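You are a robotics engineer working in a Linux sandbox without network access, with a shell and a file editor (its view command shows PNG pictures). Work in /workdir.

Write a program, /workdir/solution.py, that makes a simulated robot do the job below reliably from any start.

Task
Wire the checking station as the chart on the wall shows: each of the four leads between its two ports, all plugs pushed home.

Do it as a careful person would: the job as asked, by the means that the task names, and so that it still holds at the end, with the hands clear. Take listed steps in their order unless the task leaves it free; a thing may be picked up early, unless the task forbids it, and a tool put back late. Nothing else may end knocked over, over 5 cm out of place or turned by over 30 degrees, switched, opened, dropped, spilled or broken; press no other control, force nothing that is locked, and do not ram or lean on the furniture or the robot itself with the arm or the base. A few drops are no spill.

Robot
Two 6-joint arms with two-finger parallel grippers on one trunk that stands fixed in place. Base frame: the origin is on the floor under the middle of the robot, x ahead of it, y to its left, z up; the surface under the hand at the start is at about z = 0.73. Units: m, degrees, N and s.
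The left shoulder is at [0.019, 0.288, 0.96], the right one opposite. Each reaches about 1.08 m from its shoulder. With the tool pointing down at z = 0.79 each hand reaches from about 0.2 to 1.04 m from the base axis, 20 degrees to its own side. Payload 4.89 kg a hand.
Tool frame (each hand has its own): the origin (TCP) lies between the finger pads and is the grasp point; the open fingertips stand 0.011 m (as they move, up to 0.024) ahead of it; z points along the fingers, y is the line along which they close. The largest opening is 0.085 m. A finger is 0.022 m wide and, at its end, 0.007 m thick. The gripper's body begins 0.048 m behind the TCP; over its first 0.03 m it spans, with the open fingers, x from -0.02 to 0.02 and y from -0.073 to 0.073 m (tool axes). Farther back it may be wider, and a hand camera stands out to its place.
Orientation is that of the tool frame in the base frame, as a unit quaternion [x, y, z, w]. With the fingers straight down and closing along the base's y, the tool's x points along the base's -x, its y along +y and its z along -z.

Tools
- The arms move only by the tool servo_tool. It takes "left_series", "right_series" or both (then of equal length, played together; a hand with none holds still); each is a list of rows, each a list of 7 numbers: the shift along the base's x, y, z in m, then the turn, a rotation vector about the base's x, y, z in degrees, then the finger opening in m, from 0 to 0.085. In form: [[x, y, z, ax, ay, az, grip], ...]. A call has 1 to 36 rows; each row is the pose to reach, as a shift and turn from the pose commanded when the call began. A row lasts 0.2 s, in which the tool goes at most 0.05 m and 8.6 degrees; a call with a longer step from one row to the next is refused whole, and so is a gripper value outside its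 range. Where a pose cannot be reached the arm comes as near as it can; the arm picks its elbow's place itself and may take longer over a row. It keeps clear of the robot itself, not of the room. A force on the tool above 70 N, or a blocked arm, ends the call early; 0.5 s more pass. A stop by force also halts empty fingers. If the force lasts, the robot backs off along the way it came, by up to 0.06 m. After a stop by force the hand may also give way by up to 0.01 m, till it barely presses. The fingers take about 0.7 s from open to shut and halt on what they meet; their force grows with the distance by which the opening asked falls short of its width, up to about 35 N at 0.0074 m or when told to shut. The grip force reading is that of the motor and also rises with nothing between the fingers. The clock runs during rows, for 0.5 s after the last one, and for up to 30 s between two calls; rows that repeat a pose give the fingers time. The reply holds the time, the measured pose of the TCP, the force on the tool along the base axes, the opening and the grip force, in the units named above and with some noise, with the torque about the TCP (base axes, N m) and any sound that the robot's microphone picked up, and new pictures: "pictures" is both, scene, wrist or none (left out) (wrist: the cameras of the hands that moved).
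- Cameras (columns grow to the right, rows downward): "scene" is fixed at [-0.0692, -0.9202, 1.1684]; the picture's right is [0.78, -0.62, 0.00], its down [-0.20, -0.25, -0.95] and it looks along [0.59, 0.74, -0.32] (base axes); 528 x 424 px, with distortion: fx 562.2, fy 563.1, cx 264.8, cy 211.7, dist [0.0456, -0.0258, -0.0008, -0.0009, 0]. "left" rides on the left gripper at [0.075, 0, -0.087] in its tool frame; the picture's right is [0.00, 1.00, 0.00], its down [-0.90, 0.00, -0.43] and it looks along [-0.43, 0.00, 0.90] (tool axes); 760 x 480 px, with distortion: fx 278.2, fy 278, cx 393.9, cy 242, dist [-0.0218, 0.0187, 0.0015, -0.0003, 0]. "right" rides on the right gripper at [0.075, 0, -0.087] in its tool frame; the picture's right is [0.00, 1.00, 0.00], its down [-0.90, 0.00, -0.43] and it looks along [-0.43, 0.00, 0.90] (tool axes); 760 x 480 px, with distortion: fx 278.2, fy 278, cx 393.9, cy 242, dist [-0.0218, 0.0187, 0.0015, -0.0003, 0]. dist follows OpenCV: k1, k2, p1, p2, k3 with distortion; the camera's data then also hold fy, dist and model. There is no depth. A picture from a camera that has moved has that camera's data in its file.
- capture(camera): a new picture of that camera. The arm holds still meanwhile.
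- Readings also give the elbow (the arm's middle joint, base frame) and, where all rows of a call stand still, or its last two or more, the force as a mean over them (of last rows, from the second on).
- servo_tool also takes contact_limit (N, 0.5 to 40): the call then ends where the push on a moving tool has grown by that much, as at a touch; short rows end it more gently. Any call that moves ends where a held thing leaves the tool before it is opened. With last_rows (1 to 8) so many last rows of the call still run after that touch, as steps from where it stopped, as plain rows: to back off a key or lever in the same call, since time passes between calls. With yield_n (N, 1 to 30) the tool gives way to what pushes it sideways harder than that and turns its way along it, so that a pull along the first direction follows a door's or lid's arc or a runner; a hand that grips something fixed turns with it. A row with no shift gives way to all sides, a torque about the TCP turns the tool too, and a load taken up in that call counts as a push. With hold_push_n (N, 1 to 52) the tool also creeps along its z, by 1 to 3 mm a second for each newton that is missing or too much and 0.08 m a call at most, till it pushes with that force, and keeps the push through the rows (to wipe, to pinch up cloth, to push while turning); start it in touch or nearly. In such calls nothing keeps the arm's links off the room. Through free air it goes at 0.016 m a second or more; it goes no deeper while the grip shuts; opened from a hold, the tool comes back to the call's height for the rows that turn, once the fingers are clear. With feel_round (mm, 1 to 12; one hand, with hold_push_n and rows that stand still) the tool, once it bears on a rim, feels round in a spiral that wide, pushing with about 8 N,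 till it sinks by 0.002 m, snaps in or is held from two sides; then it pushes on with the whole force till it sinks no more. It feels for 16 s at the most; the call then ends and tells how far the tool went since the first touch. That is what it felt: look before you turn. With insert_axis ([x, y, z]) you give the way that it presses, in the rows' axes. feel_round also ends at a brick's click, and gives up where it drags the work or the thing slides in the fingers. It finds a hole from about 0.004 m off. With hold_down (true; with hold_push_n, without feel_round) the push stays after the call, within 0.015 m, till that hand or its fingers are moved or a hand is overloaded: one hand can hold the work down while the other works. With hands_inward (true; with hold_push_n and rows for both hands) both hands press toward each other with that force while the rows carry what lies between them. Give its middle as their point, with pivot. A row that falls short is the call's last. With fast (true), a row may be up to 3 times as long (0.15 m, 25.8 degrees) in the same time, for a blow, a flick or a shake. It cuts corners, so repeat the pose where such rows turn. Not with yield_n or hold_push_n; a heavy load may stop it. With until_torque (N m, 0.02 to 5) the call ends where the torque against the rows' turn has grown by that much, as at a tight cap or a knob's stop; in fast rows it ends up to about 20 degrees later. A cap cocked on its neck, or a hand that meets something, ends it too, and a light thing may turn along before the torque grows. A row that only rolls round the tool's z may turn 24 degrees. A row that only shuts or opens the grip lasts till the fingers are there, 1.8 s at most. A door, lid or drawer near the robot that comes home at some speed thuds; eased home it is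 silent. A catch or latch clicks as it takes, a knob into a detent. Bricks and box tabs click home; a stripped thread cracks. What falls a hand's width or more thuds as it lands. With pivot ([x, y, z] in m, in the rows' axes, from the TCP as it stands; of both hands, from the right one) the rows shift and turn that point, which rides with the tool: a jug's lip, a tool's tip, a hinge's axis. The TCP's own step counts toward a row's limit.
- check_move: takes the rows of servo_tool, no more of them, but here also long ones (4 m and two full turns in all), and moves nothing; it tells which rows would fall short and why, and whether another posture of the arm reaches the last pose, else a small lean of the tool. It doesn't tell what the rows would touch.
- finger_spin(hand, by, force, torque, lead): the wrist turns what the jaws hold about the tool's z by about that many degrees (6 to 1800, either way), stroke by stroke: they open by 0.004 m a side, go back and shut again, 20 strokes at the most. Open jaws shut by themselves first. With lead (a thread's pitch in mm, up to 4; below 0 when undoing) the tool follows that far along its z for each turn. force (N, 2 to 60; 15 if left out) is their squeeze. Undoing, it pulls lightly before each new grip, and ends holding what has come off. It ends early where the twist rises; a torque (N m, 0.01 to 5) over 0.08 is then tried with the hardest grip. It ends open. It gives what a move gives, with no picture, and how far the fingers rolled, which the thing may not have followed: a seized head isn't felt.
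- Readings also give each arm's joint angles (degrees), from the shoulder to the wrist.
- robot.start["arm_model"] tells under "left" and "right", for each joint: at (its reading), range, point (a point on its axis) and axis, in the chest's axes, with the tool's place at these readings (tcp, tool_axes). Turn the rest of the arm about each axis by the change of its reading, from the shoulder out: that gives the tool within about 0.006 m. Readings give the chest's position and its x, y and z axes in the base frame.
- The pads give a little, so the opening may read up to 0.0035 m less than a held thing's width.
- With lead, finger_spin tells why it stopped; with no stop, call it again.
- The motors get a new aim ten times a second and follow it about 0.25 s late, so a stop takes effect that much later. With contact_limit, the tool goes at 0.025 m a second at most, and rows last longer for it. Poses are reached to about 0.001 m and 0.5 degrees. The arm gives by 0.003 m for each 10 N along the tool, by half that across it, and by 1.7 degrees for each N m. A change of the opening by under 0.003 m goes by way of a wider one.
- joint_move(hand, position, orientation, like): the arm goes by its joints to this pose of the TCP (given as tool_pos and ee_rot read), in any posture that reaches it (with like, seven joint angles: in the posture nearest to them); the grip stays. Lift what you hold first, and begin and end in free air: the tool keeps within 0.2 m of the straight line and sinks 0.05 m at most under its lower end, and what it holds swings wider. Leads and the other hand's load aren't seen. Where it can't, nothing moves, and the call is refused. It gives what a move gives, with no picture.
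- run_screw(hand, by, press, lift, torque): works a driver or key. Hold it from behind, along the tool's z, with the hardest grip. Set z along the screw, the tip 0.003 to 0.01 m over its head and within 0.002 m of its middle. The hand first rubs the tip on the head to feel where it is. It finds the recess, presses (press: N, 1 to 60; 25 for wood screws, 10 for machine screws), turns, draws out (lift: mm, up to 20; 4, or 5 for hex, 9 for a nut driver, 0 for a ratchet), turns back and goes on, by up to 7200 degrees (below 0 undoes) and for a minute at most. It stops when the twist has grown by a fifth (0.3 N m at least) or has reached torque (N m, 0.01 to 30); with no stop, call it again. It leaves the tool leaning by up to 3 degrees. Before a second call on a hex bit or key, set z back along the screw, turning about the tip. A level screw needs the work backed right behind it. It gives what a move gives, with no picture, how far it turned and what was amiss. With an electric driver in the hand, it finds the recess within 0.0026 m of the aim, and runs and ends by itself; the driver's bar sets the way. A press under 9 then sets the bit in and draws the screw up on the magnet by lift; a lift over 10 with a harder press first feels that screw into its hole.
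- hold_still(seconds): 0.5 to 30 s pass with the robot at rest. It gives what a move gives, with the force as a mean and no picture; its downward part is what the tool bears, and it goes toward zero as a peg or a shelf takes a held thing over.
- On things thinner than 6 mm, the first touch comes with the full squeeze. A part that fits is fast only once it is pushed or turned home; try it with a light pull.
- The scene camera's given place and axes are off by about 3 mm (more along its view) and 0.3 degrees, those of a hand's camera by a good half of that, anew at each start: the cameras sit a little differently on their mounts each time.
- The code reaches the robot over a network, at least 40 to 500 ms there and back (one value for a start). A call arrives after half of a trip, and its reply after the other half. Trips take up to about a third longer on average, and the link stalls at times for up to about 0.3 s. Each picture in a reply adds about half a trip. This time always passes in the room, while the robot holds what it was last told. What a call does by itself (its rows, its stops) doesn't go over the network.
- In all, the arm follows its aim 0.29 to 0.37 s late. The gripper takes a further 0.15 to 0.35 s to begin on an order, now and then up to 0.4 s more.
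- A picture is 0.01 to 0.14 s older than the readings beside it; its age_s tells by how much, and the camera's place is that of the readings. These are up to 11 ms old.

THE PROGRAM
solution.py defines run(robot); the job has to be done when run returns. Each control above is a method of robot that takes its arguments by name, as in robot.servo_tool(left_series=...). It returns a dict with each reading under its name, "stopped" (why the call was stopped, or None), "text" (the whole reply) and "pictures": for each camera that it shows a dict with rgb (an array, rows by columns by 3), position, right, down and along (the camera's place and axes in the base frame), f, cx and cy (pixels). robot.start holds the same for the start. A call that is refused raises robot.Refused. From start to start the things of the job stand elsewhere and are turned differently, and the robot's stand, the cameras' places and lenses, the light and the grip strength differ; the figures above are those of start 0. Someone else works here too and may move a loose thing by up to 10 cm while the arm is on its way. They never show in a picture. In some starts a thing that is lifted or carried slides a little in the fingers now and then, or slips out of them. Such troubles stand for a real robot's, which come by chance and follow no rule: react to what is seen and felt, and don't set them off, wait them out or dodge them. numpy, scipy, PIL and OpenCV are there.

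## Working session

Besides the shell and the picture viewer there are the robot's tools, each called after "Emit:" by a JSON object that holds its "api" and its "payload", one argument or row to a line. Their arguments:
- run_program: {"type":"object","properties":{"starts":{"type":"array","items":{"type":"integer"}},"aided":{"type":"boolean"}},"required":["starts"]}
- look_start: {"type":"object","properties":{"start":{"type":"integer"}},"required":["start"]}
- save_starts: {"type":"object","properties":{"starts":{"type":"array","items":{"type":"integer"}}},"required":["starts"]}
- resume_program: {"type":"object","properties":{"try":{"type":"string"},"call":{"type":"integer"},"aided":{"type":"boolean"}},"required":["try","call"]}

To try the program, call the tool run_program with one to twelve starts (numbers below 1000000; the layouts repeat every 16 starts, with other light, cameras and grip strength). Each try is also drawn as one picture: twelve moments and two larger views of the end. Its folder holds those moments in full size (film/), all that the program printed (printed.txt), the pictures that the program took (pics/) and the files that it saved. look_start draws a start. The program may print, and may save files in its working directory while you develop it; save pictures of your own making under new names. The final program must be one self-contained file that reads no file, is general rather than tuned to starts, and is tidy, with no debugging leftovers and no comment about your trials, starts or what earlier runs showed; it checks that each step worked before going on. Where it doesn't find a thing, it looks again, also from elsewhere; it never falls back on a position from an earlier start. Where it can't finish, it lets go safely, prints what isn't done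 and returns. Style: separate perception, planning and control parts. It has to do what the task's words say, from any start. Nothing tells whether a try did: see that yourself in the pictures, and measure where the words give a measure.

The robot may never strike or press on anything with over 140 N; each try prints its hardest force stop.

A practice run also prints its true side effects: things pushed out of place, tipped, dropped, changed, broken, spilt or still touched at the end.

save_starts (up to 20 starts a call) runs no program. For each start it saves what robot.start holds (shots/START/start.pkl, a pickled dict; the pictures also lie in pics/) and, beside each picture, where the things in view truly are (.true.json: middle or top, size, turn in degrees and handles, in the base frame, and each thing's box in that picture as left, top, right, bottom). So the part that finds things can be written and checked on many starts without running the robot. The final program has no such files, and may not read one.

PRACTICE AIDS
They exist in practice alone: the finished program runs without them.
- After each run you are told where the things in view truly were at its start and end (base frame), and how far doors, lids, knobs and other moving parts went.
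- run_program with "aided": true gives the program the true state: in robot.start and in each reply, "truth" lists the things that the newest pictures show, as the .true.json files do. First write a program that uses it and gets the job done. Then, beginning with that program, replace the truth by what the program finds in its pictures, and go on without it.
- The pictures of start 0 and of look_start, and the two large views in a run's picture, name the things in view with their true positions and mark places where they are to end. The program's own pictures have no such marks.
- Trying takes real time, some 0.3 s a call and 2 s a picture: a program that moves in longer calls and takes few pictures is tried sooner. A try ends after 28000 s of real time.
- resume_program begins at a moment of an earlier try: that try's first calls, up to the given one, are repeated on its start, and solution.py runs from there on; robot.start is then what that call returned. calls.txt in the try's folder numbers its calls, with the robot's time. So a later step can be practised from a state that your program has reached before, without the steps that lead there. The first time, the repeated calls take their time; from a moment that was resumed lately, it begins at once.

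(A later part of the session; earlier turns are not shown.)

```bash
Tow = namedtuple("Tow", "hand lead pinch goal cost")


class Planner:
    """Knows what stands on the bench, and chooses what to do next and by which way."""

    def __init__(self, arms, ports):
        self.arms, self.ports = arms, ports
        self.seated = set()

    def fixtures(self):
        """Boxes round the devices and the seated plugs."""
        plugs = []
        for port in self.seated:
            y, z = self.ports[port][1:]
            half = KIND[LEAD_OF[port]].width / 2
            plugs.append([-HALF_BODY - SLEEVE_END, 0.0, y - half, y + half, z - 0.0065, z + 0.0065])
        return np.vstack([DEVICES, *plugs])

    def hand_clearance(self, poses, opening):
        """For each pose, the hand's distance from the fixtures and the wall (0 where it is in the bench)."""
        points = poses[:, None, :3] + hand_shape(round(opening, 3)) @ tool_axes(poses).transpose(0, 2, 1)
        clearance = distance_to(np.vstack([self.fixtures(), WALL]), points).min(axis=1)
        return np.where(points[..., 2].min(axis=1) < -0.002, 0.0, clearance)

    def reaches(self, hand, poses):
        """Which poses the arm reaches with its forearm and wrist clear of everything."""
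        angles, reached = self.arms[hand].solve(poses)
        middles, radii = self.arms[hand].balls(angles)
        clearance = np.minimum(distance_to(np.vstack([DEVICES, WALL]), middles), middles[..., 2] - 0.05) - radii
        return reached & (clearance.min(axis=1) > 0.006)

    def passable(self, hand, waypoints, opening, margin=0.004):
        poses = between(waypoints)
        return self.hand_clearance(poses, opening).min() >= margin and self.reaches(hand, poses).all()

    def route(self, hand, start, goal, opening, heights=(0.0, 0.13, 0.2, HIGH)):
        """Waypoints from the start to the goal that touch nothing, the lowest and most direct; else None."""
        ends = sorted((goal + [0, 0, 0, turn, 0, 0] for turn in (-360, 0, 360)), key=lambda end: abs(end[3] - start[3]))
        ends = [end for end in ends if abs(end[3]) < 270 and self.reaches(hand, end[None])[0]]
        margin = min(0.012, 0.9 * self.hand_clearance(np.array([start, goal]), opening).min())
        for end in ends:
            for height in heights:
                up, over = at_height(start, max(start[2], height)), at_height(end, max(end[2], height))
                middle = (up + over) / 2
                for vias in ([], *([np.array([x, *middle[1:]])] for x in (-0.11, -0.06, -0.16)),
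                             *([np.array([x, *up[1:]]), np.array([x, *over[1:]])] for x in (-0.11, -0.16)),
                             [np.array([*middle[:4], 0.0, 0.0])]):
                    waypoints = [start, up, *vias, over, end]
                    waypoints = [start] + [b for a, b in zip(waypoints, waypoints[1:]) if np.abs(b - a).max() > 1e-9]
                    if len(waypoints) == 1 or self.passable(hand, waypoints, opening, margin):
                        return waypoints[1:] or [end]
        return None

    def hands_for(self, along):
        """Both hands, first the one on whose side this place along the row lies."""
        return sorted(HANDS, key=lambda hand: abs(self.arms[hand].points[0, 1] - along))

    @staticmethod
    def clutter(bench, layer, place, yaw, along, across):
        """The share of the most covered spot in two strips on both sides of a place on the bench."""
        a, b = np.meshgrid(np.arange(along[0], along[1], 0.0015), np.arange(across[0], across[1], 0.0015))
        worst = 0.0
        for side in (-1, 1):
            spots = place[:2] + a[..., None] * heading(yaw)[:2] + side * b[..., None] * heading(yaw + 90)[:2]
            worst = max(worst, np.sort(bench.read(layer, spots).ravel())[-12:].mean())
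        return worst

    def opening_for(self, plug):
        """The widest opening at which the fingers come down beside the plug on nothing; else None."""
        outline = np.zeros(plug.map.seen.shape, np.uint8)
        for points in plug_outline(plug.lead)[1:]:
            plug.map.fill(outline, plug.pose[:3] + points @ attitude(plug.pose).T)
        own = cv2.dilate(outline, cv2.getStructuringElement(cv2.MORPH_ELLIPSE, (2 * int(0.004 / plug.map.cell) + 1,) * 2))
        others = np.max([layer for lead, layer in plug.map.likeness.items() if lead != plug.lead], axis=0)
        layer = np.where(own > 0, others * (outline > 0), plug.map.occupied)
        grasp, half = grasp_pose(plug.pose), KIND[plug.lead].width / 2
        for play in (0.006, 0.004):
            opening = 2 * (half + play)
            fits = self.hand_clearance(np.array([grasp, at_height(grasp, 0.05), at_height(grasp, TRAVEL_HEIGHT)]), opening)
            clutter = self.clutter(plug.map, layer, plug.pose, plug.pose[3], (-0.016, 0.011), (0.0, half + play + 0.009))
            if fits.min() > 0.004 and clutter < 0.55:
                return opening
        return None

    def carrier(self, plug_pose, lead, port, opening):
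        """The hand that can take a plug from this pose to the port; else None."""
        grasp = grasp_pose(plug_pose)
        above, gap = at_height(grasp, TRAVEL_HEIGHT), KIND[lead].pin + 0.012
        front, home = plugging_pose(self.ports[port], lead, gap), plugging_pose(self.ports[port], lead, 0.0)
        for hand in self.hands_for((plug_pose[1] + self.ports[port][1]) / 2):
            for turn in (0.0, -360.0 * np.sign(grasp[3])):
                there = np.array([grasp, above]) + [0, 0, 0, turn, 0, 0]
                if (self.reaches(hand, np.vstack([there, front, home])).all()
                        and self.route(hand, there[1], at_height(front, TRAVEL_HEIGHT), opening, (0.0, 0.13))):
                    return hand
        return None

    def assign(self, plugs):
        """Each loose plug with its port: of a lead's two plugs, the left one goes to the left port."""
        pairs = []
        for lead, ports in CHART.items():
            free = [port for port in ports if port not in self.seated]
            found = sorted((plug for plug in plugs if plug.lead == lead), key=lambda plug: -plug.pose[1])
            if len(found) == 1 and len(free) == 2:
                free = free[:1] if found[0].pose[1] > found[0].cable[-1][1] else free[1:]
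            pairs += zip(found, free)
        return pairs

    def pick(self, plug, port, pairs):
        """How to plug this plug in, with a cost that puts first what other cables would soon cover."""
        opening = self.opening_for(plug)
        hand = opening and self.carrier(plug.pose, plug.lead, port, opening)
        if not hand:
            return None
        cost = -plug.pose[0] + max(0.0, -0.05 - plug.pose[1], plug.pose[1] - 0.65)
        for other, _ in pairs:
            if other.lead == plug.lead and other is not plug:
                cost += 3 * max(0.0, np.linalg.norm(other.pose[:2] - self.ports[port][:2]) - 0.33)
        if any(LEAD_OF[seated] == plug.lead for seated in self.seated):
            cost -= 0.1
        return Pick(hand, plug, port, opening, cost)

    def pinches(self, plug, anchor):
        """Places on the plug's cable where the fingers can pinch it: (length of cable up to there, pose)."""
        cable, bench = plug.cable, plug.map
        found = []
        for k in range(4, len(cable) - 4, 2):
            length = k * 0.004
            chord, before, after = cable[k + 3] - cable[k - 3], cable[k] - cable[k - 3], cable[k + 3] - cable[k]
            if (anchor is not None and CABLE_LENGTH - length < 0.14) or abs(wrapped(yaw_of(after) - yaw_of(before))) > 35:
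                continue
            yaw = yaw_of(chord)
            others = np.max([layer for lead, layer in bench.likeness.items() if lead != plug.lead], axis=0)
            if (self.clutter(bench, bench.occupied, cable[k], yaw, (-0.014, 0.014), (0.008, 0.02)) < 0.6
                    and self.clutter(bench, others, cable[k], yaw, (-0.014, 0.014), (0.0, 0.008)) < 0.6):
                found += [(length, np.array([*cable[k], touch_height(0.0), wrapped(yaw + turn), 0.0, 0.0]))
                          for turn in (0, 180)]
        if not found:
            return []
        clear = self.hand_clearance(np.array([pose for _, pose in found]), NARROW) > 0.004
        return [pinch for pinch, free in zip(found, clear) if free]

    @staticmethod
    def trailed(plug_pose, length, goal):
        """Where a plug comes to lie when its cable, pinched this far from it, is drawn to the goal."""
        sleeve = plug_pose[:2] - heading(plug_pose[3])[:2] * SLEEVE_END
        line = sleeve - goal[:2]
        drawn = np.linalg.norm(line) - 0.95 * length
        if drawn <= 0:
            return plug_pose, 0.0
        askew = np.radians(wrapped(plug_pose[3] - yaw_of(line)))
        yaw = yaw_of(line) + np.degrees(2 * np.arctan(np.tan(askew / 2) * np.exp(-drawn / 0.035)))
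        x, y = sleeve - line / np.linalg.norm(line) * drawn + heading(yaw)[:2] * SLEEVE_END
        return np.array([x, y, plug_pose[2], wrapped(yaw), 0.0, 0.0]), drawn

    def awkwardness(self, plug, poses):
        """For each pose that the plug might come to, how far it would be from lying handy (0 is best)."""
        others = np.max([layer for lead, layer in plug.map.likeness.items() if lead != plug.lead], axis=0)
        room = ndimage.distance_transform_edt(others < 0.6) * plug.map.cell
        grasps = np.array([grasp_pose(pose) for pose in poses])
        reached = np.any([self.reaches(hand, grasps) for hand in HANDS], axis=0)
        tips = poses[:, :3] + heading(poses[:, 3]) * 0.03
        return (1.0 - ramp(self.hand_clearance(grasps, 0.025), 0.0, 0.03)
                + 0.5 - 0.5 * ramp(distance_to(DEVICES, tips), 0.0, 0.05)
                + 0.7 - 0.7 * ramp(plug.map.read(room, poses), 0.015, 0.045)
                + 2.0 * ramp(-poses[:, 0], -BENCH[0] - 0.06, -BENCH[0] - 0.02) + 1.0 * ~reached)

    def tow(self, plug, pairs, tried):
        """How to draw an awkward plug by its cable to where it can be gripped; else None."""
        anchor = next((self.ports[port][:2] - [0.04, 0] for port in self.seated if LEAD_OF[port] == plug.lead), None)
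        partner = next((other for other, _ in pairs if other.lead == plug.lead and other is not plug), None)
        pinches = self.pinches(plug, anchor)
        lengths = sorted({length for length, _ in pinches})
        lengths = [lengths[k] for k in np.unique(np.linspace(0, len(lengths) - 1, 8).astype(int))] if lengths else []
        options = []
        for length in lengths:
            place = next(pose for at, pose in pinches if at == length)
            for way in np.arange(0.0, 360.0, 22.5):
                for distance in (0.04, 0.07, 0.1, 0.14, 0.18):
                    goal = place[:3] + heading(way) * distance
                    pose, drawn = self.trailed(plug.pose, length, goal)
                    slack = np.inf if anchor is None else CABLE_LENGTH - length - np.linalg.norm(goal[:2] - anchor)
                    on_bench = BENCH[0] + 0.02 < goal[0] < -0.06 and BENCH[2] + 0.08 < goal[1] < BENCH[3] - 0.08
                    if on_bench and drawn > 0.025 and slack > 0.025:
                        options.append((length, goal, pose, distance))
        if not options:
            return None
        costs = self.awkwardness(plug, np.array([pose for _, _, pose, _ in options]))
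        costs += np.array([1.5 * length + 1.5 * distance for length, _, _, distance in options])
        costs += [sum(0.5 for old in tried if np.linalg.norm(old[:2] - goal[:2]) < 0.03) for _, goal, _, _ in options]
        if partner:
            poses = [self.trailed(partner.pose, CABLE_LENGTH - length, goal)[0] for length, goal, _, _ in options]
            costs += 0.6 * self.awkwardness(partner, np.array(poses))
        for k in np.argsort(costs)[:60]:
            length, goal, pose, _ = options[k]
            for hand in self.hands_for(goal[1]):
                for pinch in sorted((p for at, p in pinches if at == length), key=lambda p: abs(p[3])):
                    tangent = plug.cable[round(length / 0.004) - 3] - plug.cable[round(length / 0.004) + 3]
                    turn = wrapped(yaw_of(pose[:2] - goal[:2]) - yaw_of(tangent)) * (1 - ramp(length, 0.05, 0.11))
                    end = np.array([*goal, pinch[3] + turn, 0.0, 0.0])
                    waypoints = [at_height(pinch, TRAVEL_HEIGHT), pinch, shifted(pinch, [0, 0, 0.015]),
                                 shifted(end, [0, 0, 0.015]), end, at_height(end, TRAVEL_HEIGHT)]
                    if self.passable(hand, waypoints, NARROW):
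                        return Tow(hand, plug.lead, pinch, end, costs[k])
        return None

    def next_step(self, plugs, tried):
        """A Pick or a Tow, or None. Plugs too near the devices are drawn out before others cover them."""
        pairs = self.assign(plugs)
        picks = [self.pick(plug, port, pairs) for plug, port in pairs]
        awkward = sorted((plug for (plug, _), pick in zip(pairs, picks) if not pick), key=lambda plug: -plug.pose[0])
        cornered = [plug for plug in awkward if self.hand_clearance(grasp_pose(plug.pose)[None], 0.021)[0] <= 0.004]
        picks = [pick for pick in picks if pick]
        for plug in cornered if picks else awkward:
            tow = self.tow(plug, pairs, tried)
            if tow:
                return tow
        return min(picks, key=lambda pick: pick.cost, default=None)
EOF
cat > src/d_control.py <<'EOF'


# ======================================================================================================
# Control
# ======================================================================================================

class Setback(Exception):
    """A step did not work out; the hands have to let go and look again."""


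class Hands:
    """Moves the hands through poses given in a frame, and keeps the robot's last reply."""

    def __init__(self, robot):
        self.robot = robot
        self.reading = robot.start
        self.frame = Frame()
        self.mounts = {hand: np.zeros(6) for hand in HANDS}
        self.grip = {hand: NARROW for hand in HANDS}
        self.yaw = {hand: 0.0 for hand in HANDS}
        self.sounds = []

    def pose(self, hand):
        """The measured pose; its yaw runs on past a half turn as the wrist does."""
        axes = self.frame.axes.T @ Rotation.from_quat(self.reading[hand + "_ee_rot"]).as_matrix()
        pose = pose_from(self.frame.local(self.reading[hand + "_tool_pos"]), axes @ TOOL_DOWN)
        pose[3] = self.yaw[hand] = self.yaw[hand] + wrapped(pose[3] - self.yaw[hand])
        return pose

    def width(self, hand):
        return self.reading[hand + "_width"]

    def force(self, hand):
        return np.array(self.reading.get(hand + "_mean force", self.reading[hand + "_wrist_force"])) @ self.frame.axes

    def servo(self, hand, rows, **options):
        rows = [[*map(float, row), float(self.grip[hand])] for row in rows]
        self.reading = self.robot.servo_tool(**{hand + "_series": rows}, **options)
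        self.sounds += [word for word in ("snap", "pop") if word in str(self.reading.get("heard", ""))]
        return self.reading["stopped"]

    def move(self, hand, waypoints, stride=0.04, **options):
        """Go through the waypoints. Returns why the robot stopped early, or None."""
        poses = between([self.pose(hand), *waypoints], stride)
        for first in range(0, len(poses), 20):
            start, part = self.pose(hand), poses[first:first + 20]
            turns = Rotation.from_matrix(attitude(part) @ attitude(start).T).as_rotvec(degrees=True)
            rows = list(np.hstack([(part[:, :3] - start[:3]) @ self.frame.axes.T, turns @ self.frame.axes.T]))
            stopped = self.servo(hand, rows + rows[-1:], **options)
            if stopped:
                return stopped
            reached = self.pose(hand)
            if np.linalg.norm(reached[:3] - part[-1, :3]) > 0.008 or np.abs(reached[3:] - part[-1, 3:]).max() > 3:
                return "the arm fell short"
        return None

    def must_move(self, hand, waypoints, stride=0.04, **options):
        stopped = self.move(hand, waypoints, stride, **options)
        if stopped:
            raise Setback(stopped)

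    def settle(self, hand, pose):
        """Take out what is left of the error after a move."""
        for _ in range(3):
            error = self.pose(hand) - pose
            if np.linalg.norm(error[:3]) < 0.0005 and np.abs(error[3:]).max() < 0.6:
                break
            self.must_move(hand, [pose])

    def nudge(self, hand, shift, still=3):
        """Shift the commanded pose, which under load is not the measured one, and wait there."""
        return self.servo(hand, [[*(self.frame.axes @ shift), 0, 0, 0]] * (1 + still))

    def fingers(self, hand, opening):
        self.grip[hand] = opening
        self.nudge(hand, np.zeros(3), still=2)

    def look(self, hand):
        return View(self.robot.capture(camera=hand)["pictures"][hand], self.frame, self.mounts[hand])

    def feel_in(self, hand, radius, push):
        """Feel round on the plate for the hole, then push along the port's axis."""
        return self.servo(hand, [[0] * 6] * 4, hold_push_n=push, feel_round=radius,
                          insert_axis=[float(v) for v in self.frame.axes[:, 0]])


class Job:
    """The wiring job, step by step."""

    BENCH_HEIGHT = 0.73
    PARKED = {"left": np.array([0.38, 0.66, 1.08]), "right": np.array([0.38, -0.66, 1.08])}
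    LOOKOUTS = {"left": 0.59, "right": 0.10}
    MOST_STEPS = 60

    def __init__(self, robot):
        self.hands = Hands(robot)
        self.models = robot.start["arm_model"]
        self.planner = None
        self.towed = []

    # ---- getting about -------------------------------------------------------------------------------

    def adopt(self, frame, ports):
        self.hands.frame = frame
        arms = {hand: Arm(self.models[hand], self.hands.robot.start, frame) for hand in HANDS}
        self.planner = Planner(arms, ports)

    def go(self, hand, goal, opening=None, stride=0.04, heights=(0.0, 0.13, 0.2, HIGH), **options):
        """Travel to a pose by a way that touches nothing; the fingers take the opening on the way."""
        start = self.hands.pose(hand)
        if opening is not None:
            self.hands.grip[hand] = opening
        waypoints = self.planner.route(hand, start, goal, max(self.hands.grip[hand], NARROW), heights)
        if waypoints is None:
            raise Setback("no free way for the %s hand" % hand)
        self.hands.must_move(hand, waypoints, stride, **options)
        return waypoints[-1]

    def park(self, hand):
        goal = np.array([*self.hands.frame.local(self.PARKED[hand]), 0.0, 0.0, 0.0])
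        if np.linalg.norm(self.hands.pose(hand)[:3] - goal[:3]) > 0.02:
            self.go(hand, goal, NARROW)

    def make_room_for(self, hand):
        self.park(HANDS[1 - HANDS.index(hand)])

    # ---- finding the station -------------------------------------------------------------------------

    def find_station(self):
        """Find the count button from high over the bench; it tells roughly where the station stands."""
        hands = self.hands
        height = self.BENCH_HEIGHT + 0.33
        hands.must_move("left", [at_height(hands.pose("left"), height), np.array([*self.PARKED["left"], 0, 0, 0])])
        for x, y, lean in ((0.47, -0.35, 25.0), (0.47, -0.15, 35.0), (0.42, -0.5, 10.0), (0.42, 0.05, 25.0)):
            hands.must_move("right", [at_height(hands.pose("right"), height), np.array([x, y, height, 0, lean, 0])])
            cap = find_button(hands.look("right"), self.BENCH_HEIGHT + BUTTON_CAP[2])
            if cap is not None:
                ports = {port: np.array([0.0, y, PORT_HEIGHT]) for port, y in PORT_ALONG.items()}
                self.adopt(Frame(cap - BUTTON_CAP), ports)
                return
        raise Setback("the station was not found")

    def sight_ports(self, hand, pose):
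        self.go(hand, pose, NARROW)
        view = self.hands.look(hand)
        pixels = {port: find_hole(view, place, LEAD_OF[port], 0.012) for port, place in self.planner.ports.items()}
        return [Sighting(hand, view.picture, port, pixel) for port, pixel in pixels.items() if pixel is not None]

    def measure_ports(self):
        """Look at the ports from several sides, which gives both their places and the cameras' mount errors."""
        sightings = []
        angles = [(0, 52, 0), (-30, 32, 20), (0, 24, 0), (30, 32, -20)]
        for round_, distance in enumerate((0.19, 0.22, 0.17)):
            for hand, along in (("right", 0.13), ("left", 0.47)):
                self.make_room_for(hand)
                target = np.array([0.0, along + 0.03 * round_, PORT_HEIGHT])
                for pose in (viewing_pose(target, distance, *angle) for angle in angles):
                    if self.planner.reaches(hand, pose[None])[0] and self.planner.hand_clearance(pose[None], NARROW)[0] > 0.02:
                        sightings += self.sight_ports(hand, pose)
            if not sightings:
                continue
            station, ports, mounts, misses = fit_ports(sightings, self.hands.frame)
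            sightings = [sighting for sighting, miss in zip(sightings, misses) if miss < 1.5]
            views = [{id(s.picture) for s in sightings if s.hand == hand} for hand in HANDS]
            if min(map(len, views)) >= 3 and {s.port for s in sightings} == set(PORT_ALONG):
                self.hands.mounts = mounts
                self.adopt(station, ports)
                return
        raise Setback("not all ports were found")

    # ---- finding the plugs ---------------------------------------------------------------------------

    def loose_count(self, lead):
        return sum(port not in self.planner.seated for port in CHART[lead])

    def plugs_from(self, hand, pose):
        self.go(hand, pose, NARROW)
        bench = BenchMap(self.hands.look(hand), self.planner.fixtures())
        return [plug for lead in CHART if self.loose_count(lead) for plug in bench.plugs(lead)]

    def surest(self, plugs):
        """One sighting of each loose plug: that which fits best and was seen most from above."""
        def merit(plug):
            return plug.quality + 0.004 * len(plug.cable) - abs(plug.pose[1] - plug.map.view.position[1])

        chosen = []
        for plug in sorted(plugs, key=merit, reverse=True):
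            same = [other for other in chosen if other.lead == plug.lead]
            if len(same) < self.loose_count(plug.lead) and all(
                    np.linalg.norm(other.pose[:2] - plug.pose[:2]) > 0.015 for other in same):
                chosen.append(plug)
        return chosen

    def survey(self, first):
        """Find the loose plugs from above, from more places if some are missing."""
        plugs = []
        for hand in (first, HANDS[1 - HANDS.index(first)]):
            plugs += self.plugs_from(hand, lookout_pose(self.LOOKOUTS[hand]))
        for along, out in ((0.345, -0.03), (0.78, 0.04), (-0.08, 0.04)):
            if len(self.surest(plugs)) == len(PORT_ALONG) - len(self.planner.seated):
                break
            hand = self.planner.hands_for(along)[0]
            self.make_room_for(hand)
            plugs += self.plugs_from(hand, lookout_pose(along, out))
            self.park(hand)
        return self.surest(plugs)

    # ---- handling a lead -----------------------------------------------------------------------------

    def lower(self, hand, pose):
        """Bring the fingertips down to the bench, stopping if they meet anything on the way."""
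        self.hands.must_move(hand, [shifted(pose, [0, 0, 0.018])], 0.02)
        self.hands.move(hand, [shifted(pose, [0, 0, 0.001])], 0.004, contact_limit=6)
        if self.hands.pose(hand)[2] > pose[2] + 0.003:
            raise Setback("the fingers came down on something")
        self.hands.must_move(hand, [pose])

    def withdraw(self, hand, opening=NARROW):
        """Let go and lift the hand clear."""
        self.hands.fingers(hand, opening)
        self.hands.must_move(hand, [at_height(self.hands.pose(hand), TRAVEL_HEIGHT)], 0.02)

    def tow(self, tow):
        """Pinch a cable and draw it along the bench."""
        hand, hands = tow.hand, self.hands
        self.towed.append(tow.goal)
        self.make_room_for(hand)
        above = self.go(hand, at_height(tow.pinch, TRAVEL_HEIGHT), NARROW)
        wound = np.array([0, 0, 0, above[3] - tow.pinch[3], 0, 0])
        self.lower(hand, tow.pinch + wound)
        hands.fingers(hand, 0.0)
        lift = [0, 0, 0.015]
        hands.must_move(hand, [shifted(tow.pinch + wound, lift), shifted(tow.goal + wound, lift),
                               shifted(tow.goal + wound, [0, 0, 0.002])], 0.005, contact_limit=5)
        self.withdraw(hand)

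    def look_closely(self, hand, plug):
        """The plug as the hand's camera now sees it from close by."""
        x, y = plug.pose[:2]
        bench = BenchMap(self.hands.look(hand), self.planner.fixtures(), (x - 0.08, x + 0.08, y - 0.08, y + 0.08), 0.0005)
        pose, quality = bench.fit_plug(plug.lead, plug.pose)
        if quality < 0.4 or np.linalg.norm(pose[:2] - plug.pose[:2]) > 0.015 or abs(pose[3] - plug.pose[3]) > 25:
            raise Setback("the %s plug is not where it was seen" % plug.lead)
        return Plug(plug.lead, pose, quality, plug.cable, bench)

    def take(self, pick):
        """Grip a plug across its body and lift it. Returns how it sits in the hand."""
        hand, hands, kind = pick.hand, self.hands, KIND[pick.plug.lead]
        self.make_room_for(hand)
        above = self.go(hand, at_height(grasp_pose(pick.plug.pose), TRAVEL_HEIGHT - 0.012), pick.opening)
        plug = self.look_closely(hand, pick.plug)
        grasp = grasp_pose(plug.pose)
        grasp[3] = above[3] + wrapped(grasp[3] - above[3])
        self.lower(hand, grasp)
        hands.fingers(hand, 0.0)
        if abs(hands.width(hand) - kind.width + 0.0005) > 0.002:
            raise Setback("the fingers did not close on the %s plug" % plug.lead)
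        offset = plug.pose[:3] - hands.pose(hand)[:3]
        hands.look(hand)
        hands.must_move(hand, [at_height(grasp, TRAVEL_HEIGHT)], 0.012)
        return float(offset @ heading(grasp[3])), float(offset[2]), 0.0

    def insert(self, hand, port, held):
        """Carry the held plug to its port, push it home and let go."""
        hands, lead, place = self.hands, LEAD_OF[port], self.planner.ports[port]
        front = plugging_pose(place, lead, KIND[lead].pin + 0.012, held)
        self.go(hand, at_height(front, TRAVEL_HEIGHT), stride=0.015, heights=(0.0, 0.13))
        hands.must_move(hand, [front], 0.012)
        hands.look(hand)
        near = plugging_pose(place, lead, KIND[lead].pin + 0.002, held)
        hands.must_move(hand, [near], 0.005)
        hands.settle(hand, near)
        hands.sounds.clear()
        hands.feel_in(hand, 4, 16)
        hands.look(hand)
        if "snap" not in hands.sounds:
            hands.must_move(hand, [front], 0.005)
            raise Setback("the %s plug did not go into %s" % (lead, port))
        self.planner.seated.add(port)
        self.withdraw(hand, KIND[lead].width + 0.012)

    def recover(self, hand):
        """After a setback: put down what the hand holds and get clear."""
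        hands = self.hands
        pose = hands.pose(hand)
        if hands.grip[hand] == 0.0 and hands.width(hand) > 0.002 and pose[2] > 0.035:
            spot = np.array([min(pose[0], -0.11), pose[1], pose[2], *pose[3:]])
            hands.move(hand, [spot, at_height(spot, touch_height(pose[4]) + 0.002)], 0.005, contact_limit=5)
        hands.fingers(hand, max(NARROW, hands.width(hand) + 0.01))
        pose = hands.pose(hand)
        hands.move(hand, [at_height(pose, max(pose[2], TRAVEL_HEIGHT))], 0.02)

    # ---- the whole job -------------------------------------------------------------------------------

    def wire(self):
        self.find_station()
        self.measure_ports()
        hand = "left"
        for _ in range(self.MOST_STEPS):
            if len(self.planner.seated) == len(PORT_ALONG):
                break
            try:
                step = self.planner.next_step(self.survey(hand), self.towed)
                if step is None:
                    break
                hand = step.hand
                if isinstance(step, Tow):
                    self.tow(step)
                else:
                    self.insert(hand, step.port, self.take(step))
            except Setback as setback:
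                print("Setback:", setback)
                self.recover(hand)
        self.survey(hand)


def run(robot):
    job = Job(robot)
    job.wire()
    print("Not plugged in:", sorted(set(PORT_ALONG) - job.planner.seated))
EOF
cat > dev/hook.py <<'EOF'


# ---- development instrumentation (not part of the final program) ----
import pickle as _pk, time as _time, traceback as _tb
_LOG=open('log.txt','w'); _REC=[]; _S={}
def _p(*a): print(*a,file=_LOG,flush=True)
def _f(v,n=4): return np.round(np.asarray(v,float),n).tolist()
def _truth(H,hand,reply):
    T=[t for t in reply.get('truth',[]) if 'plug' in t['name']]
    if not T: return None
    pose=H.pose(hand); t=min(T,key=lambda t:np.linalg.norm(H.frame.local(t['centre'])-pose[:3])); d=H.frame.local(t['centre'])-pose[:3]
    if np.linalg.norm(d)<.09:
        u=heading(pose[3]); _p('      truth',t['name'][:5],'ahead %.1f side %.1f above %.1f yaw %.0f tilt %s'%(d@u*1e3,np.cross(u,d)[2]*1e3,d[2]*1e3,wrapped(t['yaw']+90-pose[3]),t['tilt']),t['foot_top_z'])
    return T
_servo=Hands.servo
def _servo2(s,hand,rows,**o):
    r=_servo(s,hand,rows,**o); _S['n']=_S.get('n',0)+1; p=s.pose(hand); R=s.reading
    extra=[l for l in R['text'].split('\n') if 'went since' in l or 'heard' in l or 'short' in l]
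    _p('   #%d t%.0f %s %s %s F%s w%.4f %s %s %s'%(_S['n'],R['time'],hand[0],_f(p[:3]),_f(p[3:],1),_f(s.force(hand),1),s.width(hand),{k:v for k,v in o.items() if k!='insert_axis'} or '',(r or '')[:110],extra or ''))
    return r
Hands.servo=_servo2
def _look2(s,hand):
    _S['n']=_S.get('n',0)+1
    reply=s.robot.capture(camera=hand); v=View(reply['pictures'][hand],s.frame,s.mounts[hand]); import sys
    who=sys._getframe(1).f_code.co_name; _p('   #%d look %d %s %s'%(_S['n'],len(_REC),hand,who)); T=_truth(s,hand,reply)
    d=dict(v.picture); d['rgb']=cv2.imencode('.png',v.rgb)[1]; J=_S['job']
    _REC.append(dict(pic=d,origin=s.frame.origin,yaw=float(yaw_of(s.frame.axes[:,0])),mount=s.mounts[hand],hand=hand,who=who,pose=s.pose(hand),truth=T,n=_S['n'],width=s.width(hand),
        seated=set(J.planner.seated) if J.planner else set(),ports=J.planner.ports if J.planner else None,step=_S.get('step')))
    return v
Hands.look=_look2
def _wrap(cls,name,show):
    f=getattr(cls,name)
    def g(s,*a,**k):
        t=_time.process_time()
        try: r=f(s,*a,**k)
        except Setback as e: _p('SETBACK in',name,e); raise
        m=show(s,a,r)
        if m: _p(name,'(%.1fs)'%(_time.process_time()-t),m)
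        return r
    setattr(cls,name,g)
def _plug(p): return '%s(%.3f,%.3f,%.0f q%.2f n%d)'%(p.lead,*p.pose[[0,1,3]],p.quality,len(p.cable))
def _step(s,a,r):
    if isinstance(r,Pick): m='PICK %s %s -> %s open %.3f'%(r.hand,_plug(r.plug),r.port,r.opening); _S['step']=('pick',r.plug.lead,r.plug.pose,r.port)
    elif r: m='TOW %s %s %s -> %s cost %.2f'%(r.hand,r.lead,_f(r.pinch[[0,1,3]],3),_f(r.goal[[0,1,3]],3),r.cost); _S['step']=('tow',r.lead,r.pinch,r.goal)
    else: m='NONE'
    _S.setdefault('steps',[]).append(m[0]); return m
_wrap(Planner,'next_step',_step)
_wrap(Job,'survey',lambda s,a,r:' '.join(map(_plug,r)))
_wrap(Job,'look_closely',lambda s,a,r:_plug(r))
_wrap(Job,'take',lambda s,a,r:str(r and _f(r)))
_wrap(Job,'insert',lambda s,a,r:'done')
_wrap(Job,'tow',lambda s,a,r:'done')
_wrap(Job,'measure_ports',lambda s,a,r:str((_f(s.hands.frame.origin),_f(yaw_of(s.hands.frame.axes[:,0]),2),[_f(p[1]) for p in s.planner.ports.values()],{h:_f(m) for h,m in s.hands.mounts.items()})))
_init=Job.__init__
def _init2(s,robot): _init(s,robot); _S['job']=s
Job.__init__=_init2
_run=run
def run(robot):
    try: _run(robot)
    except Exception: _p(_tb.format_exc()); print(_tb.format_exc()[-600:])
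    finally:
        print(''.join(_S.get('steps',[]))); _pk.dump((robot.start['arm_model'],{k:robot.start[k] for k in ('chest position','chest axes')},_REC),open('rec.pkl','wb'))
EOF
cat > dev/build.sh <<'EOF'
#!/bin/bash
cd /workdir
if [ "$1" = final ]; then cat src/*.py > solution.py; else cat src/*.py dev/hook.py > solution.py; fi
python3 -m pyflakes solution.py 2>/dev/null; python3 -m py_compile solution.py; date
EOF
chmod +x dev/build.sh; sed -i 's/BenchMap(View(d,st,mounts\[d\[.hand.\]\]))/BenchMap(View(d,st,mounts[d["hand"]]),DEVICES)/' dev/t5.py
cat > dev/t6.py <<'EOF'
exec(open('dev/lib.py').read())
for s,o in ((0,[.5552,-.4286,.73]),(2,[.7042,-.3281,.73]),(6,[.5041,-.378,.73])):
    b,log=pickle.load(open(f'runs/005_start{s}/views.pkl','rb')); st=Frame(o); start=pickle.load(open(f'shots/{s}/start.pkl','rb'))
    pl=Planner({h:Arm(start['arm_model'][h],start,st) for h in HANDS},{p:np.array([0,y,PORT_HEIGHT]) for p,y in PORT_ALONG.items()})
    for h in HANDS:
        print(s,h,'ports',[int(pl.reaches(h,np.array([plugging_pose(pl.ports[p],LEAD_OF[p],g) for g in (0,.026)])).all()) for p in PORT_ALONG],
          'views',[int(pl.reaches(h,viewing_pose(np.array([0,.47 if h=='left' else .13,.042]),.19,*a)[None])[0]) for a in [(0, 52, 0), (-30, 32, 20), (0, 24, 0), (30, 32, -20)]])
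    print([round(float(pl.hand_clearance(plugging_pose(pl.ports[p],LEAD_OF[p],0)[None],.025)[0]),4) for p in PORT_ALONG],[round(float(pl.hand_clearance(viewing_pose(np.array([0,.13,.042]),.19,*a)[None],.02)[0]),3) for a in [(0, 52, 0), (-30, 32, 20), (0, 24, 0), (30, 32, -20)]])
    t=time.time(); P=[p for d in log if d['tag']=='top' for m in [BenchMap(View(d,st),DEVICES)] for l in CHART for p in m.plugs(l)]
    J=Job.__new__(Job); J.planner=pl; P=J.surest(P); t1=time.time(); pairs=pl.assign(P)
    for p,port in pairs: k=pl.pick(p,port,pairs); print('  ',p.lead,p.pose[[0,1,3]].round(3),round(p.quality,2),port,pl.opening_for(p),k and (k.hand,round(k.cost,2)))
    t2=time.time(); r=pl.next_step(P,[]); print(r if isinstance(r,Tow) else r and r.port,t1-t,t2-t1,time.time()-t2)
EOF
python3 dev/t6.py; dev/build.sh
```

```text
0 left ports [0, 1, 1, 1, 1, 1, 1, 1] views [1, 1, 1, 1]
0 right ports [1, 1, 1, 1, 1, 1, 1, 1] views [1, 1, 1, 1]
[0.0029, 0.0029, 0.0029, 0.0029, 0.0029, 0.0029, 0.0029, 0.0029] [0.009, 0.02, 0.036, 0.02]
   red [-8.10e-02  7.04e-01  1.01e+02] 0.68 light panel POWER 0.025 ('left', np.float64(0.13))
   red [-1.100e-02  3.650e-01  2.855e+02] 0.72 power unit LIGHT None None
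   blue [-3.50e-02  6.17e-01  9.75e+01] 0.71 power unit VACUUM None None
   blue [-2.600e-02  2.690e-01  2.735e+02] 0.74 thread vacuum POWER None None
   white [ -0.162   0.257 100.   ] 0.65 power unit COUNTER None None
   white [-9.800e-02 -8.300e-02  2.835e+02] 0.7 piece counter POWER 0.029 ('right', np.float64(0.13))
   black [-0.134  0.354 79.   ] 0.45 piece counter BUTTON 0.025 ('right', np.float64(0.13))
   black [-2.19e-01  2.00e-02  2.55e+02] 0.58 count button OUT 0.025 ('right', np.float64(0.36))
Tow(hand='left', lead='red', pinch=array([-5.91071337e-02,  5.01068911e-01,  2.42000000e-02, -5.18338037e+01,
        0.00000000e+00,  0.00000000e+00]), goal=array([-2.39107134e-01,  5.01068911e-01,  2.42000000e-02, -5.18338037e+01,
        0.00000000e+00,  0.00000000e+00]), cost=np.float64(0.46200001907348626)) 7.063440799713135 0.21288156509399414 1.1050431728363037
2 left ports [1, 1, 1, 1, 1, 1, 1, 1] views [1, 1, 1, 1]
2 right ports [1, 1, 1, 1, 1, 1, 1, 1] views [1, 1, 1, 1]
[0.0029, 0.0029, 0.0029, 0.0029, 0.0029, 0.0029, 0.0029, 0.0029] [0.009, 0.02, 0.036, 0.02]
   red [-5.70e-02  7.59e-01  9.60e+01] 0.73 light panel POWER 0.025 ('left', np.float64(0.17))
   red [-1.80e-02  4.12e-01  2.81e+02] 0.79 power unit LIGHT None None
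   blue [-9.00e-03  6.88e-01  7.40e+01] 0.58 power unit VACUUM None None
   blue [-1.290e-01  3.780e-01  2.625e+02] 0.74 thread vacuum POWER 0.025 ('right', np.float64(0.4))
   white [-5.70e-02  2.71e-01  9.20e+01] 0.67 power unit COUNTER None None
   white [-5.10e-02 -7.80e-02  2.72e+02] 0.71 piece counter POWER None None
   black [-0.217  0.287 97.5  ] 0.39 piece counter BUTTON 0.025 ('right', np.float64(0.22))
   black [-1.81e-01 -6.00e-02  2.74e+02] 0.52 count button OUT 0.025 ('right', np.float64(0.28))
Tow(hand='left', lead='blue', pinch=array([-9.18131020e-02,  5.67957746e-01,  2.42000000e-02,  2.75000000e+01,
        0.00000000e+00,  0.00000000e+00]), goal=array([-2.58111418e-01,  6.36840764e-01,  2.42000000e-02,  2.75000000e+01,
        0.00000000e+00,  0.00000000e+00]), cost=np.float64(0.47400001907348627)) 5.364681243896484 0.18608951568603516 0.9588966369628906
6 left ports [1, 1, 1, 1, 1, 1, 1, 1] views [1, 1, 1, 1]
6 right ports [1, 1, 1, 1, 1, 1, 1, 1] views [1, 1, 1, 1]
[0.0029, 0.0029, 0.0029, 0.0029, 0.0029, 0.0029, 0.0029, 0.0029] [0.009, 0.02, 0.036, 0.02]
   red [4.40e-02 8.11e-01 7.55e+01] 0.77 light panel POWER None None
   red [-3.400e-02  4.680e-01  2.575e+02] 0.77 power unit LIGHT None None
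   blue [-0.142  0.703 86.   ] 0.77 power unit VACUUM 0.025 ('left', np.float64(0.19))
   blue [-1.60e-01  3.53e-01  2.66e+02] 0.76 thread vacuum POWER 0.025 ('right', np.float64(0.54))
   white [-0.233  0.31  97.5  ] 0.66 power unit COUNTER 0.029 ('right', np.float64(0.64))
   white [-2.02e-01 -4.20e-02  2.75e+02] 0.68 piece counter POWER 0.029 ('left', np.float64(0.2))
   black [-9.400e-02  2.650e-01  1.025e+02] 0.53 piece counter BUTTON 0.025 ('right', np.float64(0.09))
Tow(hand='left', lead='red', pinch=array([2.96991760e-02, 7.56904532e-01, 2.42000000e-02, 6.83338037e+01,
       0.00000000e+00, 0.00000000e+00]), goal=array([-0.06268878,  0.79517288,  0.0242    ,  1.31267934,  0.        ,
        0.        ]), cost=np.float64(0.8853246281877789)) 5.190410137176514 0.528916597366333 0.5703525543212891
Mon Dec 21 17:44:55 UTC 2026
```

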